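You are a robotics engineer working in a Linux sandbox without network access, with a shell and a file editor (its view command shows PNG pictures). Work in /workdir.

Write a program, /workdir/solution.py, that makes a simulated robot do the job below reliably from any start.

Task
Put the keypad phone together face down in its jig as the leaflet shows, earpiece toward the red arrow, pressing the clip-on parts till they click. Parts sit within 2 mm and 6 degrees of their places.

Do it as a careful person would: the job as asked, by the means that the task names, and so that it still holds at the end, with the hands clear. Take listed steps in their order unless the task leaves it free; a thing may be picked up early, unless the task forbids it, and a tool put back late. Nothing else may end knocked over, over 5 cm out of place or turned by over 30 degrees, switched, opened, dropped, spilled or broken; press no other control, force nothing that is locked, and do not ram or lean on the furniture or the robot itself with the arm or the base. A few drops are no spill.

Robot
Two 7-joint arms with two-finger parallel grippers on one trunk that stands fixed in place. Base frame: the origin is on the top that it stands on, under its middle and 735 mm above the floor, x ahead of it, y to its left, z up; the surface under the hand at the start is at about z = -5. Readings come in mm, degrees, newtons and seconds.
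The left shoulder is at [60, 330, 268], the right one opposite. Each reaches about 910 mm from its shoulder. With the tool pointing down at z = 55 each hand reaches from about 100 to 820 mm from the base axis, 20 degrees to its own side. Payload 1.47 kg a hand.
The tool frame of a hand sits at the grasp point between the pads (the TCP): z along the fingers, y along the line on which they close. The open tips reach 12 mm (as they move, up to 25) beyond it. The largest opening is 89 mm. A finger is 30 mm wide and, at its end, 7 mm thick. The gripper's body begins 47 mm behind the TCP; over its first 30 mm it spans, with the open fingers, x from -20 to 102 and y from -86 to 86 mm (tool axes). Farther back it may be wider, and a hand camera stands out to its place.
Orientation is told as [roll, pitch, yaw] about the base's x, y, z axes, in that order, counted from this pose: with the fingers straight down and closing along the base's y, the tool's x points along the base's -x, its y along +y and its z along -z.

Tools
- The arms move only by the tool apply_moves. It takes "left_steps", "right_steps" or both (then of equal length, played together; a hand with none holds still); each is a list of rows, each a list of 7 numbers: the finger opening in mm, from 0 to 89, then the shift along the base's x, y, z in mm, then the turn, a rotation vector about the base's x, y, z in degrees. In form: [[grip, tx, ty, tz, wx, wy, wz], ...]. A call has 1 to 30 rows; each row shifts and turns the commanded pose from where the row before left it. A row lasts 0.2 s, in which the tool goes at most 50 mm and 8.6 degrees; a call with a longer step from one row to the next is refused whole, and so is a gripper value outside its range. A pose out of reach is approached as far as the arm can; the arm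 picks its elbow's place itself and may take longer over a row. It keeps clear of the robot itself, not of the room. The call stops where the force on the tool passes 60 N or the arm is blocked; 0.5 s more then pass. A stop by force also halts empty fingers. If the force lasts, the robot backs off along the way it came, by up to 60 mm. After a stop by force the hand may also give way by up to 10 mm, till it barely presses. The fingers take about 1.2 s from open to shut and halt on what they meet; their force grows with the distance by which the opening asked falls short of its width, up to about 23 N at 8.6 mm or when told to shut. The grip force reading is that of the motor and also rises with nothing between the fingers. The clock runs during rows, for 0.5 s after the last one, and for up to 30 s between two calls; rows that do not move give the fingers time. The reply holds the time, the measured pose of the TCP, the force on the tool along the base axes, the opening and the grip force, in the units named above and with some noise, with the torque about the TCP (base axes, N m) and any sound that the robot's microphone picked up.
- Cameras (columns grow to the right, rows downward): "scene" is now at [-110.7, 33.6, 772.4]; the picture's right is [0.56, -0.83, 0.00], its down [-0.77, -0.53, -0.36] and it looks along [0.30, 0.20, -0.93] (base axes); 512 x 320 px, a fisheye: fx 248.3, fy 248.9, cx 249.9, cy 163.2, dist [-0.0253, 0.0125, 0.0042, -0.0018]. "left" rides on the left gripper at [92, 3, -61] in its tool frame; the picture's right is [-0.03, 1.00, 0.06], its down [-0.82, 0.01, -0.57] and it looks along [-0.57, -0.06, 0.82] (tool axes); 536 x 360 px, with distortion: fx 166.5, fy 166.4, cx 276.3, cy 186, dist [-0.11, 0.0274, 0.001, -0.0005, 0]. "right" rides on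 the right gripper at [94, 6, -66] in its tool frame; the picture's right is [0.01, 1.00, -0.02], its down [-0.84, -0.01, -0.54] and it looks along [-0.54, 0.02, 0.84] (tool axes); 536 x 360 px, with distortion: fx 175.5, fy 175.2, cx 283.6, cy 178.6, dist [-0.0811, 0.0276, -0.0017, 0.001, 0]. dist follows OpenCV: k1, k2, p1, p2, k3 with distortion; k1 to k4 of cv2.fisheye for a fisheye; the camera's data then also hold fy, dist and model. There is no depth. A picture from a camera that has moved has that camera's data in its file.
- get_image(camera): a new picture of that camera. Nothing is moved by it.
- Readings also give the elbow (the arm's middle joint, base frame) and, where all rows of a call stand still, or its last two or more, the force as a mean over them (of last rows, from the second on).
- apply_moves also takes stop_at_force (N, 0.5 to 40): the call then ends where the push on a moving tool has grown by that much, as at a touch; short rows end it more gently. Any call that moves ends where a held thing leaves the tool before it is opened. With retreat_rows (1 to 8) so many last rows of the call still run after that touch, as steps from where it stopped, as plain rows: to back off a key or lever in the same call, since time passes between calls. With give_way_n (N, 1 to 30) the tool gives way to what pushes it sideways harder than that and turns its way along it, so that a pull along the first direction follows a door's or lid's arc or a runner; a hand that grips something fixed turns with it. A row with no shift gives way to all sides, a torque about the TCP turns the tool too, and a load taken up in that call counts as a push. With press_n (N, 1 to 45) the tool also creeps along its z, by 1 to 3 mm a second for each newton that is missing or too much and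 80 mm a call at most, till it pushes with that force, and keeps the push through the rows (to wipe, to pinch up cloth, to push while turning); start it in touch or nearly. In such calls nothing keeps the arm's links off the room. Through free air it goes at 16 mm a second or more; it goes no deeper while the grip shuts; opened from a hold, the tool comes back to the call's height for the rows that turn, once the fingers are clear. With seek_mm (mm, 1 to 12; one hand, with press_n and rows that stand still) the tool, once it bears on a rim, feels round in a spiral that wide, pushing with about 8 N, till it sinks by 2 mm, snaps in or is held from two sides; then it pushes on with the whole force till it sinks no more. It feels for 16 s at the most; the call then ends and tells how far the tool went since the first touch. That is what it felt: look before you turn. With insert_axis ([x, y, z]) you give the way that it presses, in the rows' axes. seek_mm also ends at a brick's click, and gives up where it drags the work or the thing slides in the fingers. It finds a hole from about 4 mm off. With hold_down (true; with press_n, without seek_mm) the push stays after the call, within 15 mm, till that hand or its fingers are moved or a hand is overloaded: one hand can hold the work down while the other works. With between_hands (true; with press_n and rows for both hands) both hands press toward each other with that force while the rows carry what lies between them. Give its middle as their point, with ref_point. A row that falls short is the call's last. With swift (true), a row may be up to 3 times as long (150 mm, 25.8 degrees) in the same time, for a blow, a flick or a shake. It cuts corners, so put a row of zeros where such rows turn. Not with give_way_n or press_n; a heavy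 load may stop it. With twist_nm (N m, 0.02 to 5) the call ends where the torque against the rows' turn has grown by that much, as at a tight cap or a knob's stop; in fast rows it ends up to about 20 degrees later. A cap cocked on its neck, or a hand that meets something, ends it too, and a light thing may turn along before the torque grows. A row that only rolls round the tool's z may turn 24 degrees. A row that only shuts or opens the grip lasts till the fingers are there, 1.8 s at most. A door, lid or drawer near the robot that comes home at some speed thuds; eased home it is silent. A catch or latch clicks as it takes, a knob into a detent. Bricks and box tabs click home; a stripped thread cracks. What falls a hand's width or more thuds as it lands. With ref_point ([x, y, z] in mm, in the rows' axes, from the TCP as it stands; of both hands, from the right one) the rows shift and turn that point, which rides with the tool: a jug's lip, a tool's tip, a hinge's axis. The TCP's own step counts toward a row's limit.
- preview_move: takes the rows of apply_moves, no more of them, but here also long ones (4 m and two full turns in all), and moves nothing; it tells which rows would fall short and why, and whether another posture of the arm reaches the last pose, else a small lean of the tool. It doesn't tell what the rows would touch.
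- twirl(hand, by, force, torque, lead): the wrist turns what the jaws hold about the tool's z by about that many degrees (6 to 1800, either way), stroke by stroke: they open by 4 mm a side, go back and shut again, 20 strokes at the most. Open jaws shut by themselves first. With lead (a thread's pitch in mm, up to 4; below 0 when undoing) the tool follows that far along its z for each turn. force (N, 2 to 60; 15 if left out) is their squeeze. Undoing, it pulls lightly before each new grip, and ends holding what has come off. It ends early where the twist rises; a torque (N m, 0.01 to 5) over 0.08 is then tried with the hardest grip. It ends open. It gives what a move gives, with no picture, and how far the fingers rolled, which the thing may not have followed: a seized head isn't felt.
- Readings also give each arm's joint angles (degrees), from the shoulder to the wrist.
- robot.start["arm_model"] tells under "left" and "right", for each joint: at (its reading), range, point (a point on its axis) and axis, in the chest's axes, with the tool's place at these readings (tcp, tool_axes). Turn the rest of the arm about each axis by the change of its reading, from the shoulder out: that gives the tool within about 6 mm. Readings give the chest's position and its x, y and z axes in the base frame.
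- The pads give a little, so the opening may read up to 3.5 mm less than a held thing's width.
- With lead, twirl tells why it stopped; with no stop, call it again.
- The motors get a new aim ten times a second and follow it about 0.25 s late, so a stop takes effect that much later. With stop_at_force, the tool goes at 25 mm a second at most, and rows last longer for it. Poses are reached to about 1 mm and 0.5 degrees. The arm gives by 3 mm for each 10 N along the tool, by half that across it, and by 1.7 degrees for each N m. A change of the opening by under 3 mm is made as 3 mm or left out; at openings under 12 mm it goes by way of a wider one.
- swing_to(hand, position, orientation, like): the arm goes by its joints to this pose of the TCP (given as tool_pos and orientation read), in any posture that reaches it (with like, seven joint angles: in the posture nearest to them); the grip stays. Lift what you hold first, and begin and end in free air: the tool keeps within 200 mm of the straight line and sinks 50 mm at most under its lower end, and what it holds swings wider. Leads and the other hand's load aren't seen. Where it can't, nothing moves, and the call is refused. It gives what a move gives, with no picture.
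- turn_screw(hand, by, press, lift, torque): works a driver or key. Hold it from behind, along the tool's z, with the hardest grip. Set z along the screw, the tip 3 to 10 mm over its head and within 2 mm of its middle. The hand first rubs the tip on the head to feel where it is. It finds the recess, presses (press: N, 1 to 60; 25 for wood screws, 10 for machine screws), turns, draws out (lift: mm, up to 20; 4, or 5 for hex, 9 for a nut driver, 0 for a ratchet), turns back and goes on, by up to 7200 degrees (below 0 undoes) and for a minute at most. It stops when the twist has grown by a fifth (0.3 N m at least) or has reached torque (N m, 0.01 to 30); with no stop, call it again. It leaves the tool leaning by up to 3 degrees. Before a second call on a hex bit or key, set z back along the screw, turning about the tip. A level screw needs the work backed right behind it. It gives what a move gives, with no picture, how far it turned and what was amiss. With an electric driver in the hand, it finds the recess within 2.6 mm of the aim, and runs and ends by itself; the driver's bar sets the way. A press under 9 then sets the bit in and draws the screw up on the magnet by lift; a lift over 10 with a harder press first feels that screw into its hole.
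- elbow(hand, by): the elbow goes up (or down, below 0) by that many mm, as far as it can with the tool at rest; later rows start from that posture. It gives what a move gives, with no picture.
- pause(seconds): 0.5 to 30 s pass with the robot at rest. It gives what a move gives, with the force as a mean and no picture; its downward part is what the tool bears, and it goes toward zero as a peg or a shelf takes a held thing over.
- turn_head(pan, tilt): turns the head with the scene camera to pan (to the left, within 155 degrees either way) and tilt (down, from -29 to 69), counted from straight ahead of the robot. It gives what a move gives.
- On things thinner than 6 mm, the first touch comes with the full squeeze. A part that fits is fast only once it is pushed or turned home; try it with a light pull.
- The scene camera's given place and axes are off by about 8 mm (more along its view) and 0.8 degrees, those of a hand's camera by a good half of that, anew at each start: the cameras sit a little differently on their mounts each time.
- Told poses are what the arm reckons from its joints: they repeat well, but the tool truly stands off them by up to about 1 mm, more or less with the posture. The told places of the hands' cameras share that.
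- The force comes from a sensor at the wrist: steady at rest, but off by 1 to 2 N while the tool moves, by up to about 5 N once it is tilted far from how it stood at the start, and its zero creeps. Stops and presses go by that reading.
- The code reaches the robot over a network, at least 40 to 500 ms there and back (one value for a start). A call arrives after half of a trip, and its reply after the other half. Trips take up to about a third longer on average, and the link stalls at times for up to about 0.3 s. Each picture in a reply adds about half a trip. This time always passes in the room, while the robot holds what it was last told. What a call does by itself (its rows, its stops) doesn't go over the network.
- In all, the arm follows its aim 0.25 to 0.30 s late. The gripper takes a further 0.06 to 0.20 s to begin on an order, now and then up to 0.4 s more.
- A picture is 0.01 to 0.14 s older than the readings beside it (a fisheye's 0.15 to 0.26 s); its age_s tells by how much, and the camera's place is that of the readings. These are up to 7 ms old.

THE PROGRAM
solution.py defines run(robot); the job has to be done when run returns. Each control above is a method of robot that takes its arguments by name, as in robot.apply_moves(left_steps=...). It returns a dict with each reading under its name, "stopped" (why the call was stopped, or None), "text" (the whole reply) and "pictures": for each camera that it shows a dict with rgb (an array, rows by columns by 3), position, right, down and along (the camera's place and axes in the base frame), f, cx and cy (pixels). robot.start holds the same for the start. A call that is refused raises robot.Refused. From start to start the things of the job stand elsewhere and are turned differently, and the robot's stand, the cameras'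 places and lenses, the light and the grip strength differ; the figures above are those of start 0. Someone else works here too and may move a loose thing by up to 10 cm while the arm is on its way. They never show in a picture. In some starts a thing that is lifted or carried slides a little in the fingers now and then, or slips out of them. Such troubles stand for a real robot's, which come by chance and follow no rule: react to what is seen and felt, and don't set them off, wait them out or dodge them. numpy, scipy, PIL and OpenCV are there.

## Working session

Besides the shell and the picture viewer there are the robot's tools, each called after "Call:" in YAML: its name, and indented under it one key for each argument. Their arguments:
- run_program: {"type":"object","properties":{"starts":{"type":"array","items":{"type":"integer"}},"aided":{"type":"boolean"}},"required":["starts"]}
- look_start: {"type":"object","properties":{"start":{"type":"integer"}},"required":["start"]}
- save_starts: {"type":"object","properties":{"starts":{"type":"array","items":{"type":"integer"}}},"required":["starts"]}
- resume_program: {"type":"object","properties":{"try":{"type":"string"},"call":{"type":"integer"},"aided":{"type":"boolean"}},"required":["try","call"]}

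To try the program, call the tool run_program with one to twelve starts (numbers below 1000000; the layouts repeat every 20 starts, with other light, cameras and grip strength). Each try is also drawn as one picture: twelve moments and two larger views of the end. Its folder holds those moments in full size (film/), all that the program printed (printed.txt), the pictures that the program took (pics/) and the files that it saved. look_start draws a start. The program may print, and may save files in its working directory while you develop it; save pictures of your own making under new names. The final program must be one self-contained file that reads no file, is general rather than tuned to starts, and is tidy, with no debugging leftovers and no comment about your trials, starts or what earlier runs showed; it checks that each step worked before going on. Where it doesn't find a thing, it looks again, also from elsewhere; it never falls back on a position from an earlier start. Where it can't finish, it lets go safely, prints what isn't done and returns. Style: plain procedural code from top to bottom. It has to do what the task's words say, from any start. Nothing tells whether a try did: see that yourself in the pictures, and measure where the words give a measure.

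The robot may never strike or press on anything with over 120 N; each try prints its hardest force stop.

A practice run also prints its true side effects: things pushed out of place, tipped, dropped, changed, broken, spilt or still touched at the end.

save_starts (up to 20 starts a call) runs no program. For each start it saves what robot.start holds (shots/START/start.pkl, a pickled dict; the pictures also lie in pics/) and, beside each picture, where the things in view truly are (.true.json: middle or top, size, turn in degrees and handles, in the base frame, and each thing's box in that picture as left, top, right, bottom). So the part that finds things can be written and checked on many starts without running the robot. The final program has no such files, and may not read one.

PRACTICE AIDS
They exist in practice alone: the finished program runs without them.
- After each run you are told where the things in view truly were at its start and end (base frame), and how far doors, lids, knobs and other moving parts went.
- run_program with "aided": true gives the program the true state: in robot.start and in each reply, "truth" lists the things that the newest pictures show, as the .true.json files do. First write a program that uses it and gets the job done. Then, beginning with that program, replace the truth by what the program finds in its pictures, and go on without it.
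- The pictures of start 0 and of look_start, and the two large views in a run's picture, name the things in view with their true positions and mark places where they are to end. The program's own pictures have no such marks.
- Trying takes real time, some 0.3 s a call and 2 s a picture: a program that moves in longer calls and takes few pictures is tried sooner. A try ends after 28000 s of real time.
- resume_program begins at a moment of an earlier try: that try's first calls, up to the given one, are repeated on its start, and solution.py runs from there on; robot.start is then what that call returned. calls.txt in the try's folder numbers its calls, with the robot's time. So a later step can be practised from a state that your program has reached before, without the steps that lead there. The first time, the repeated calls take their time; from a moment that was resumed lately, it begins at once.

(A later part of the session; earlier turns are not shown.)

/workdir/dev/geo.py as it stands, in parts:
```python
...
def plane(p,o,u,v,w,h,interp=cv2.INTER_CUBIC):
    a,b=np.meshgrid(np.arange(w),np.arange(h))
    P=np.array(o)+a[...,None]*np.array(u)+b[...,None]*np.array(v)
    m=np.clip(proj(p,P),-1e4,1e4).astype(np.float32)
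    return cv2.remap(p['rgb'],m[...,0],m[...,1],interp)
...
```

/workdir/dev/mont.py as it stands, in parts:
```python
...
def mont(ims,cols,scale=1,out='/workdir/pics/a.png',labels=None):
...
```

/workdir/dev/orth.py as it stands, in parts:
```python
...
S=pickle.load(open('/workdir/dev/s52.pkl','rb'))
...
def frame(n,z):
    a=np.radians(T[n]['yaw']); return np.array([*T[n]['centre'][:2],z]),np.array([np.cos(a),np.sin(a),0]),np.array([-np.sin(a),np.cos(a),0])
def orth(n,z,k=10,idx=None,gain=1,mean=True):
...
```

View /workdir/pics/a.png

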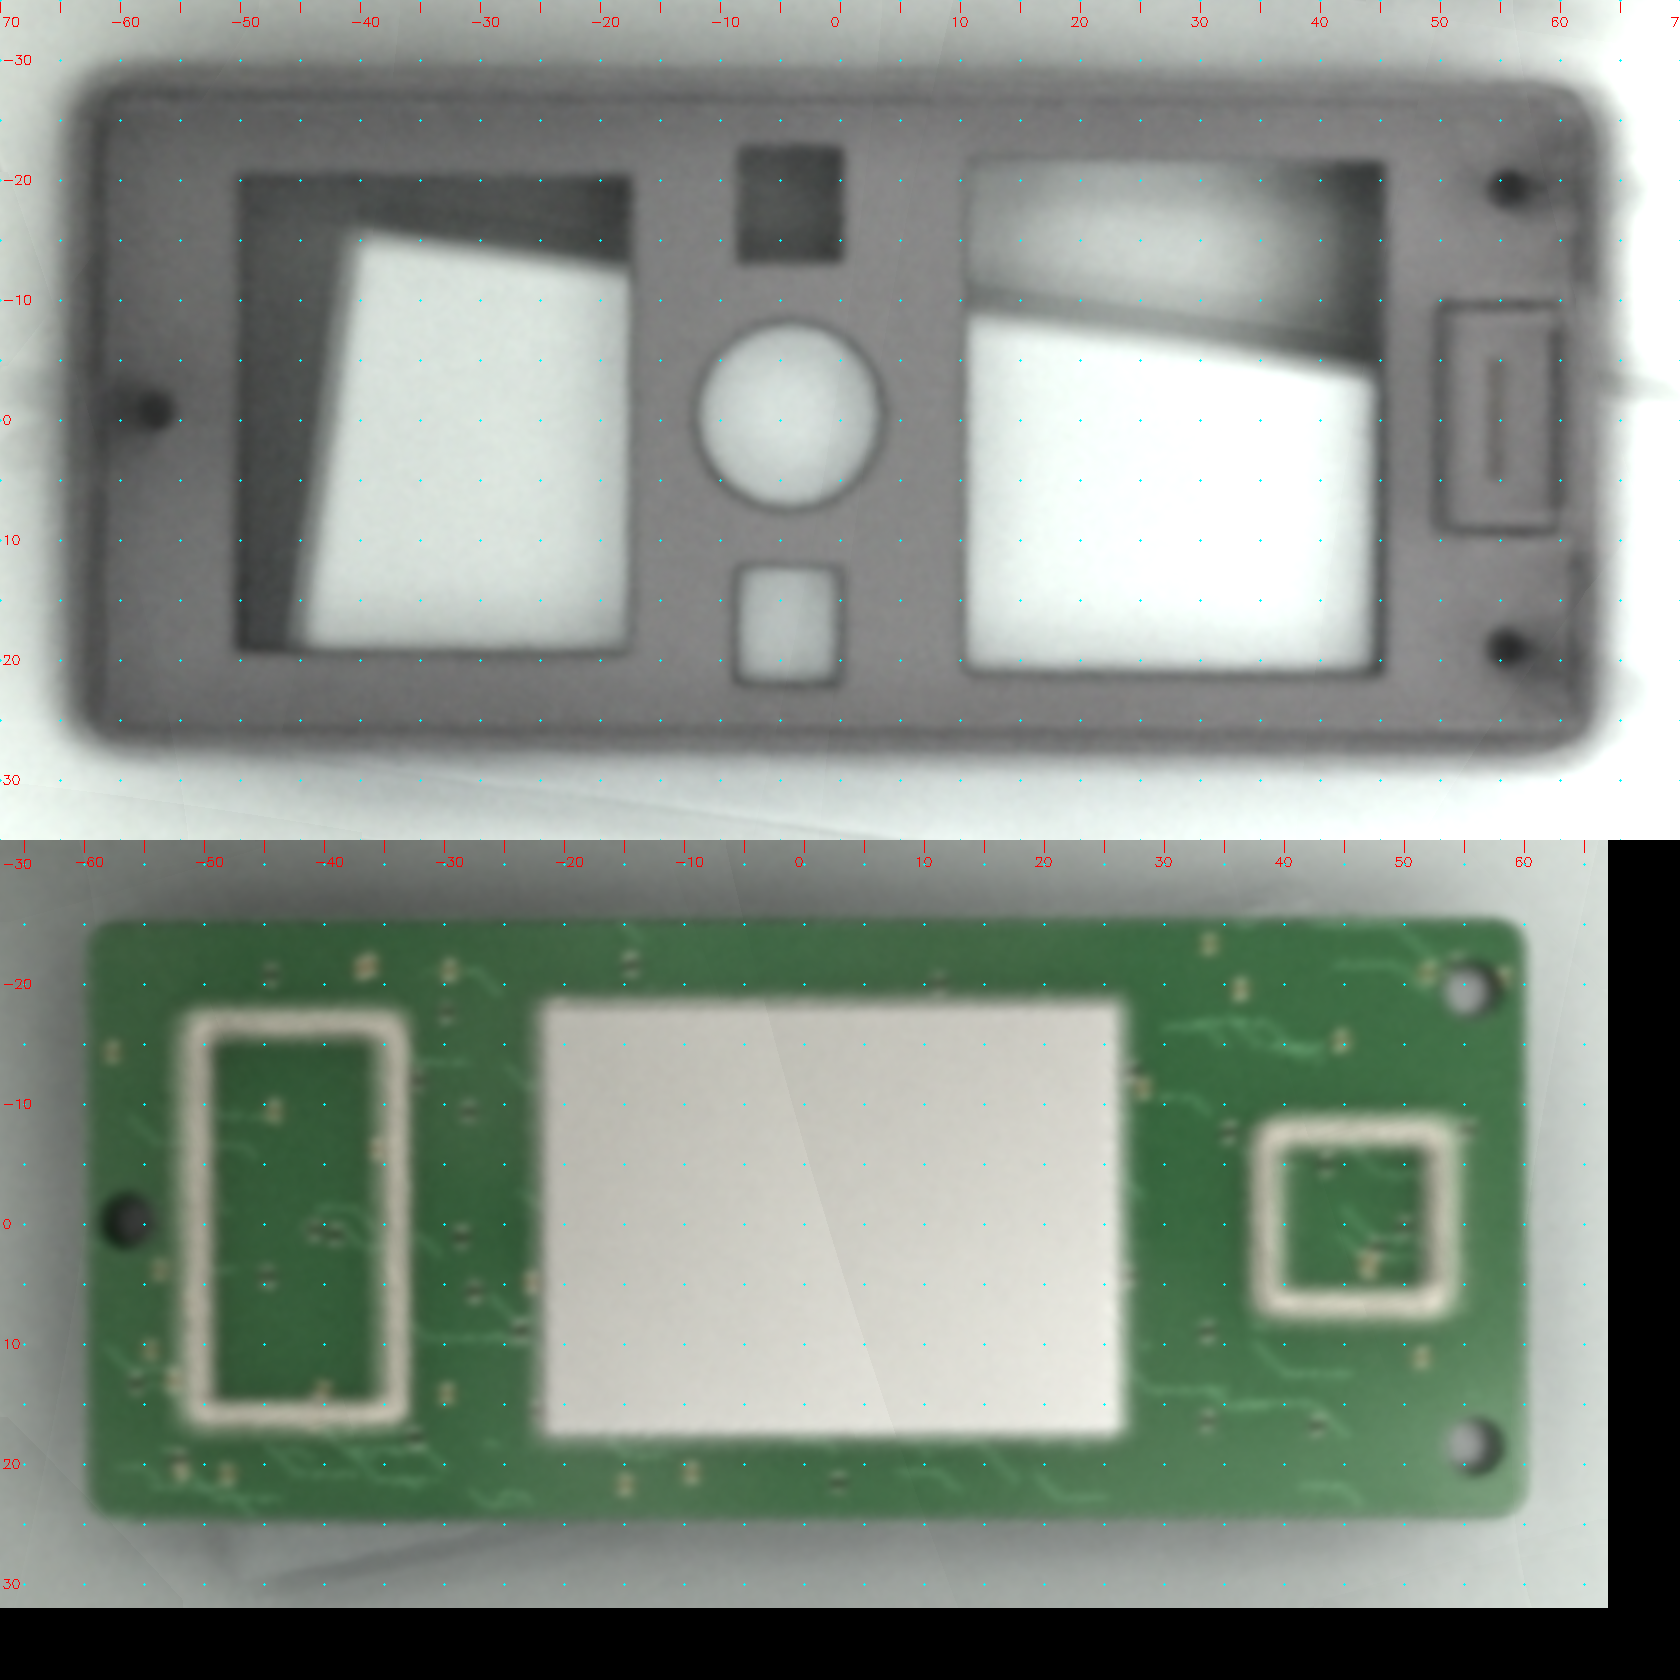

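View /workdir/pics/b.png

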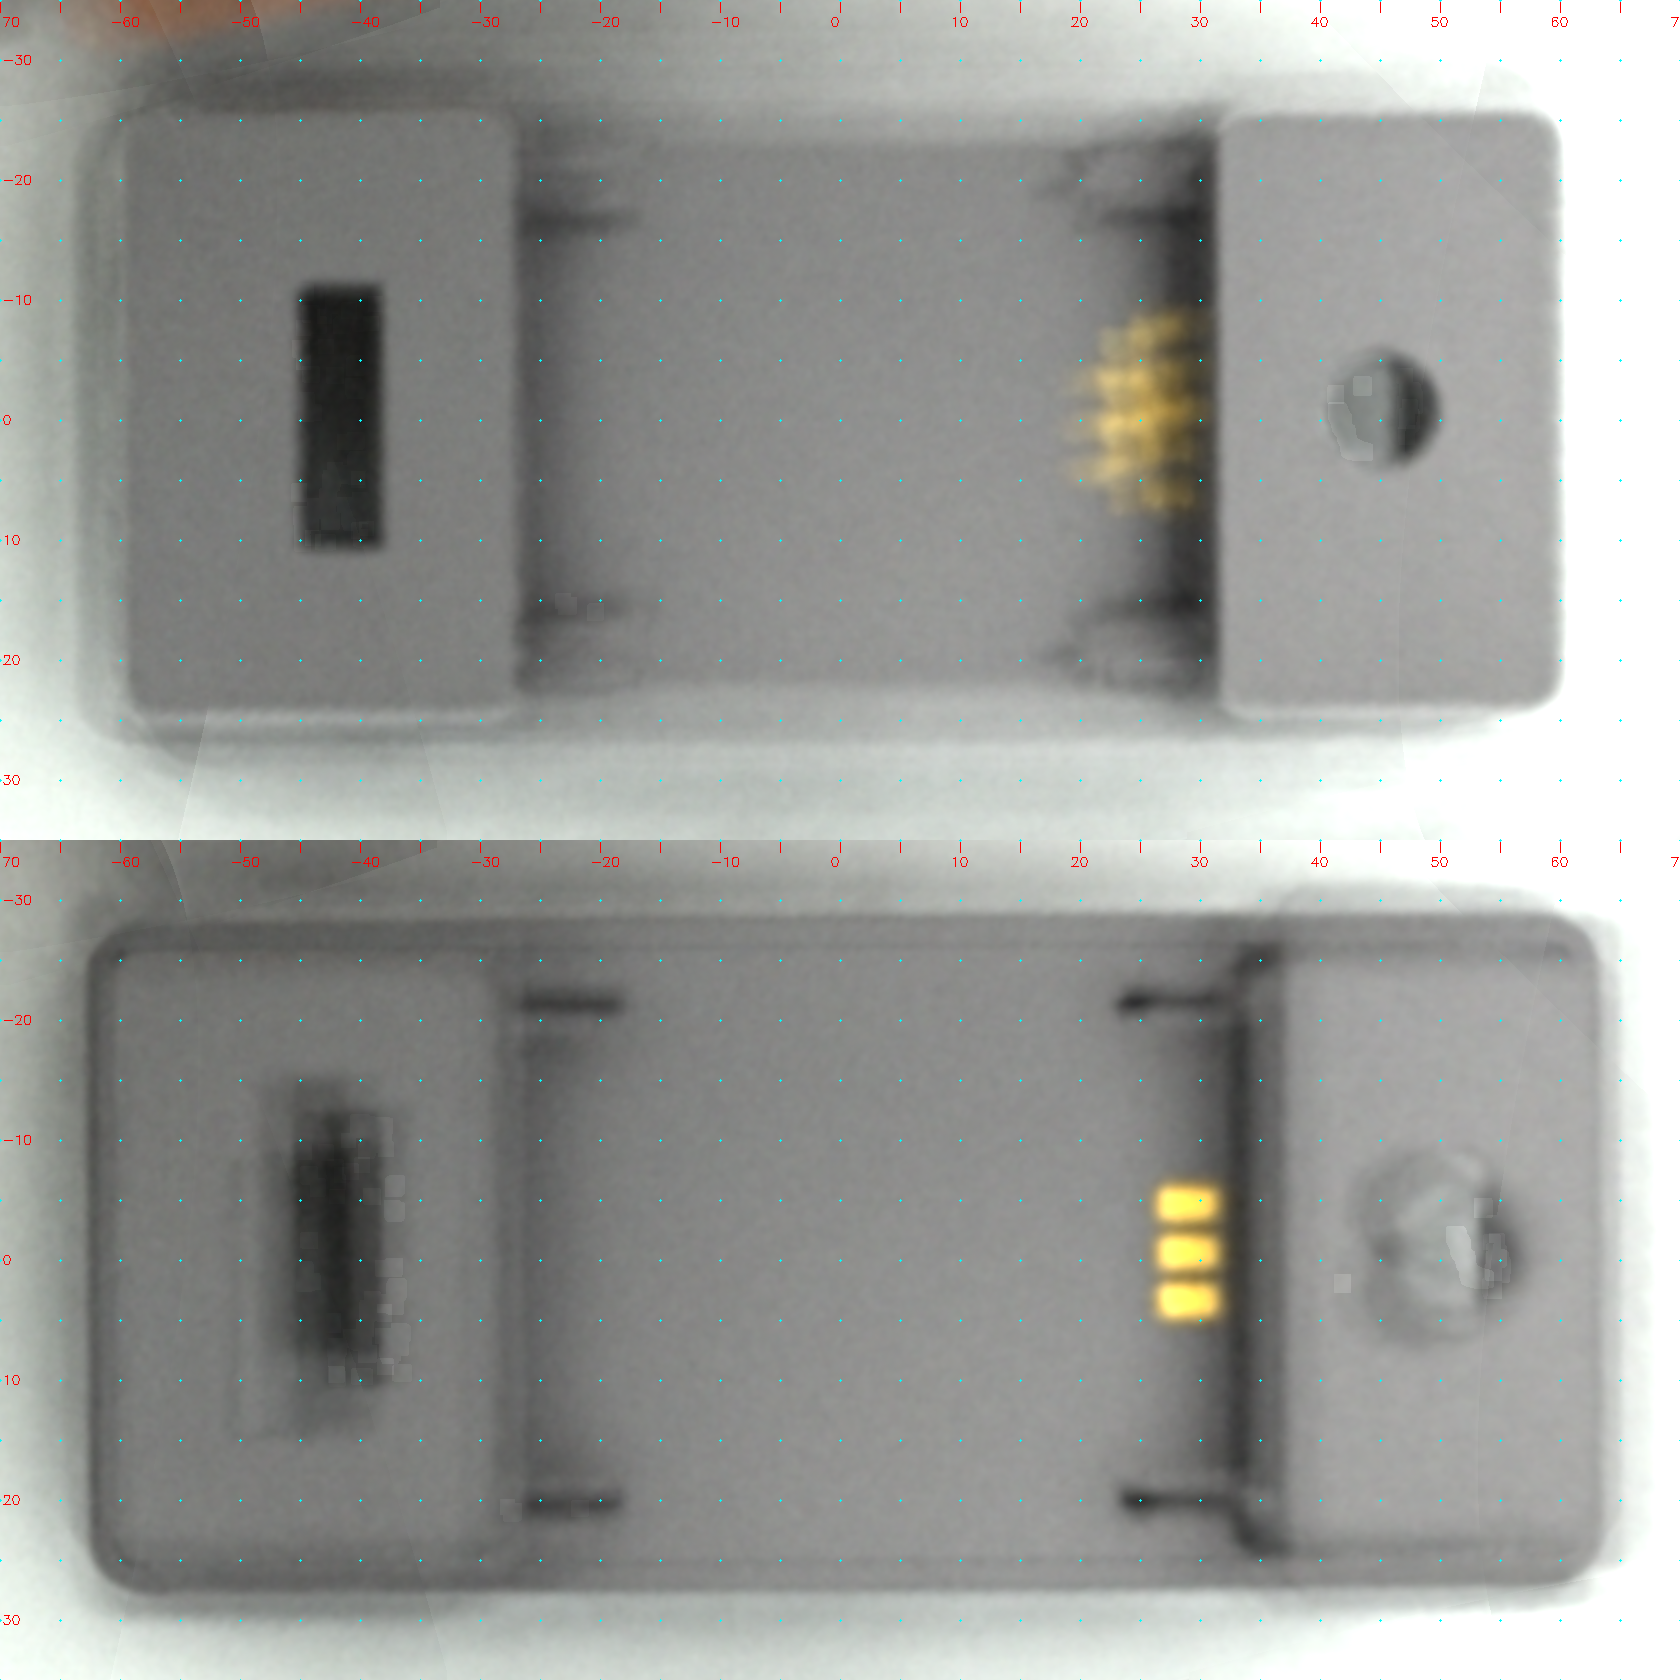

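View /workdir/pics/c.png

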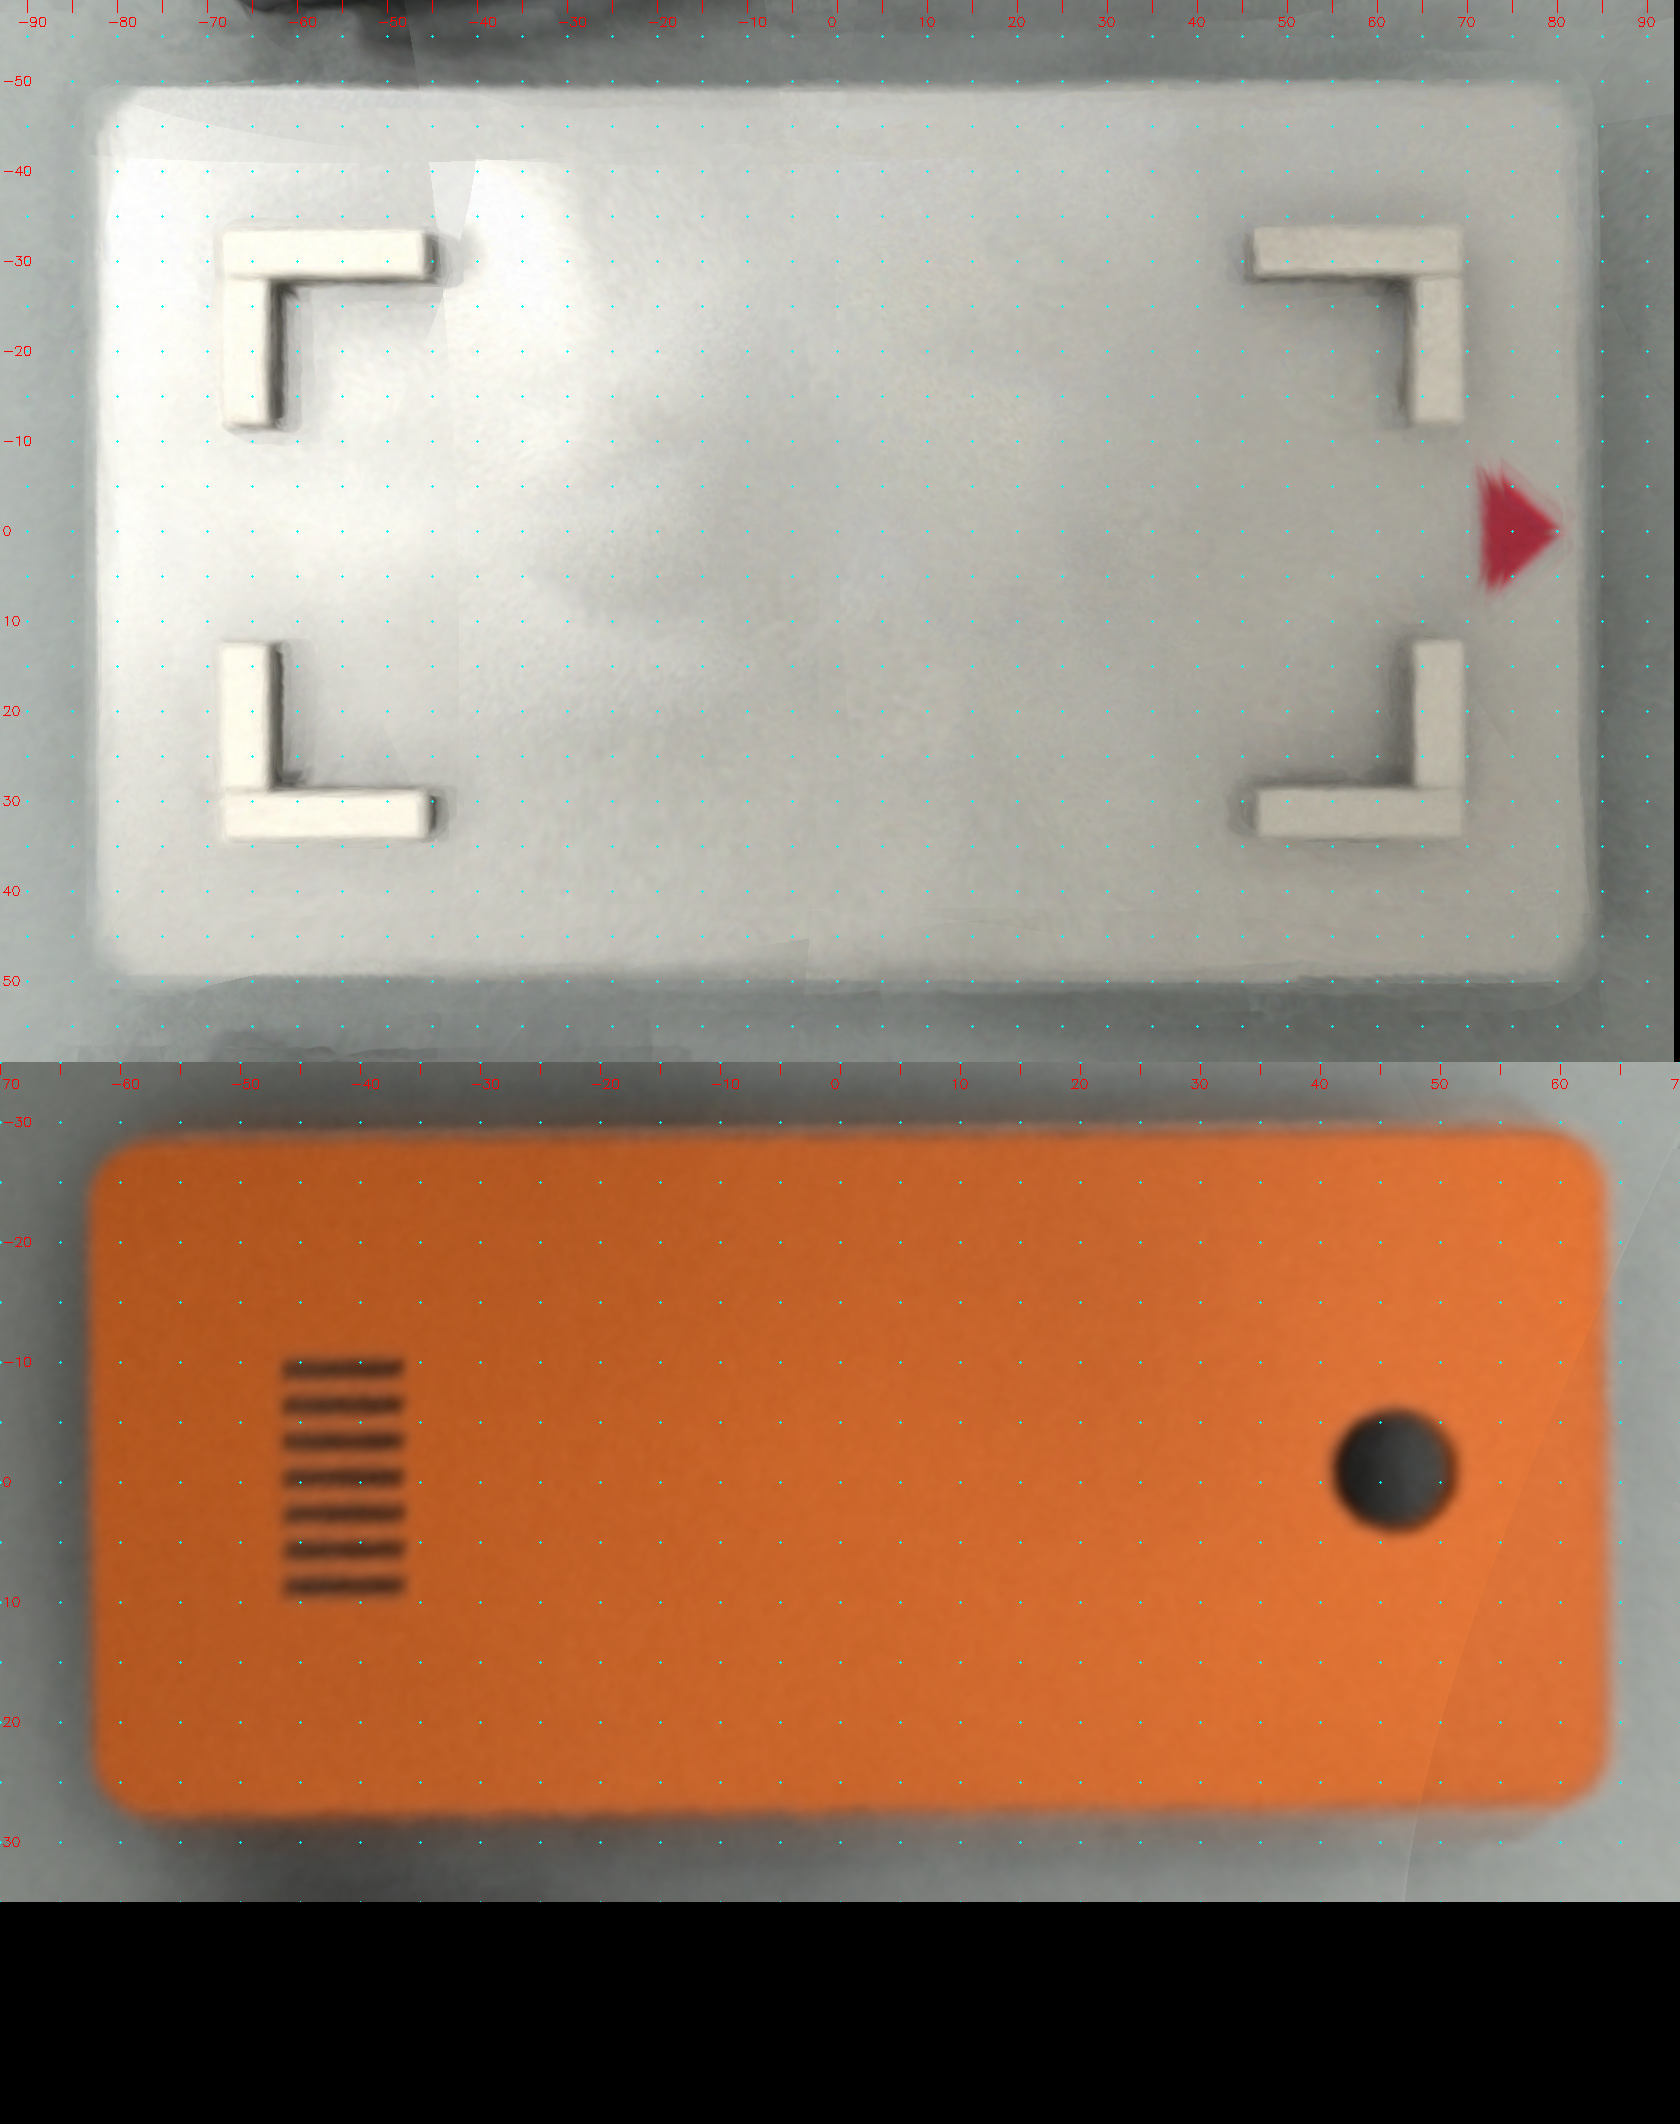

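```bash
cd /workdir; cat > /tmp/a.py <<'E'
import sys;sys.path.insert(0,'/workdir/dev')
from orth import *
mont([orth('display',21,14),orth('keypad',21,14),orth('small battery',19.3,12,gain=1.3),orth('ringer speaker',18.8,18,gain=1.3)],2)
mont([orth('red call key',21,20),orth('green call key',21,20),orth('round menu key',21,20),orth('earpiece',18.6,20,gain=1.3),orth('camera',19,20,gain=1.3)],3,out='/workdir/pics/b.png')
def zoom(i,n,q,L,N=640,gain=1.8):
    c,u,v=frame(n,13); c=c+q[0]*u+q[1]*v+[0,0,q[2]]; p=S[i]['pic']; v=c-p['position']; v/=np.linalg.norm(v)
    r=np.cross(v,[0,0,1]); r/=np.linalg.norm(r); dn=np.cross(v,r)
    return plane(p,c-r*L/2-dn*L/2,r*L/N,dn*L/N,N,N)*float(gain)
mont([zoom(53,'front shell',(0,52,3),64),zoom(78,'front shell',(0,52,3),64),zoom(13,'front shell',(0,52,3),64),zoom(115,'front shell',(0,-52,3),64),zoom(32,'rear frame',(0,-42,8),74),zoom(97,'rear frame',(0,42,8),74),zoom(101,'rear frame',(0,-35,8),84),zoom(22,'rear frame',(0,40,8),84),zoom(46,'green circuit board',(0,45,2),60,gain=1.3)],3,out='/workdir/pics/c.png')
E
python3 /tmp/a.py 2>/dev/null
```

```text
(no output)
```

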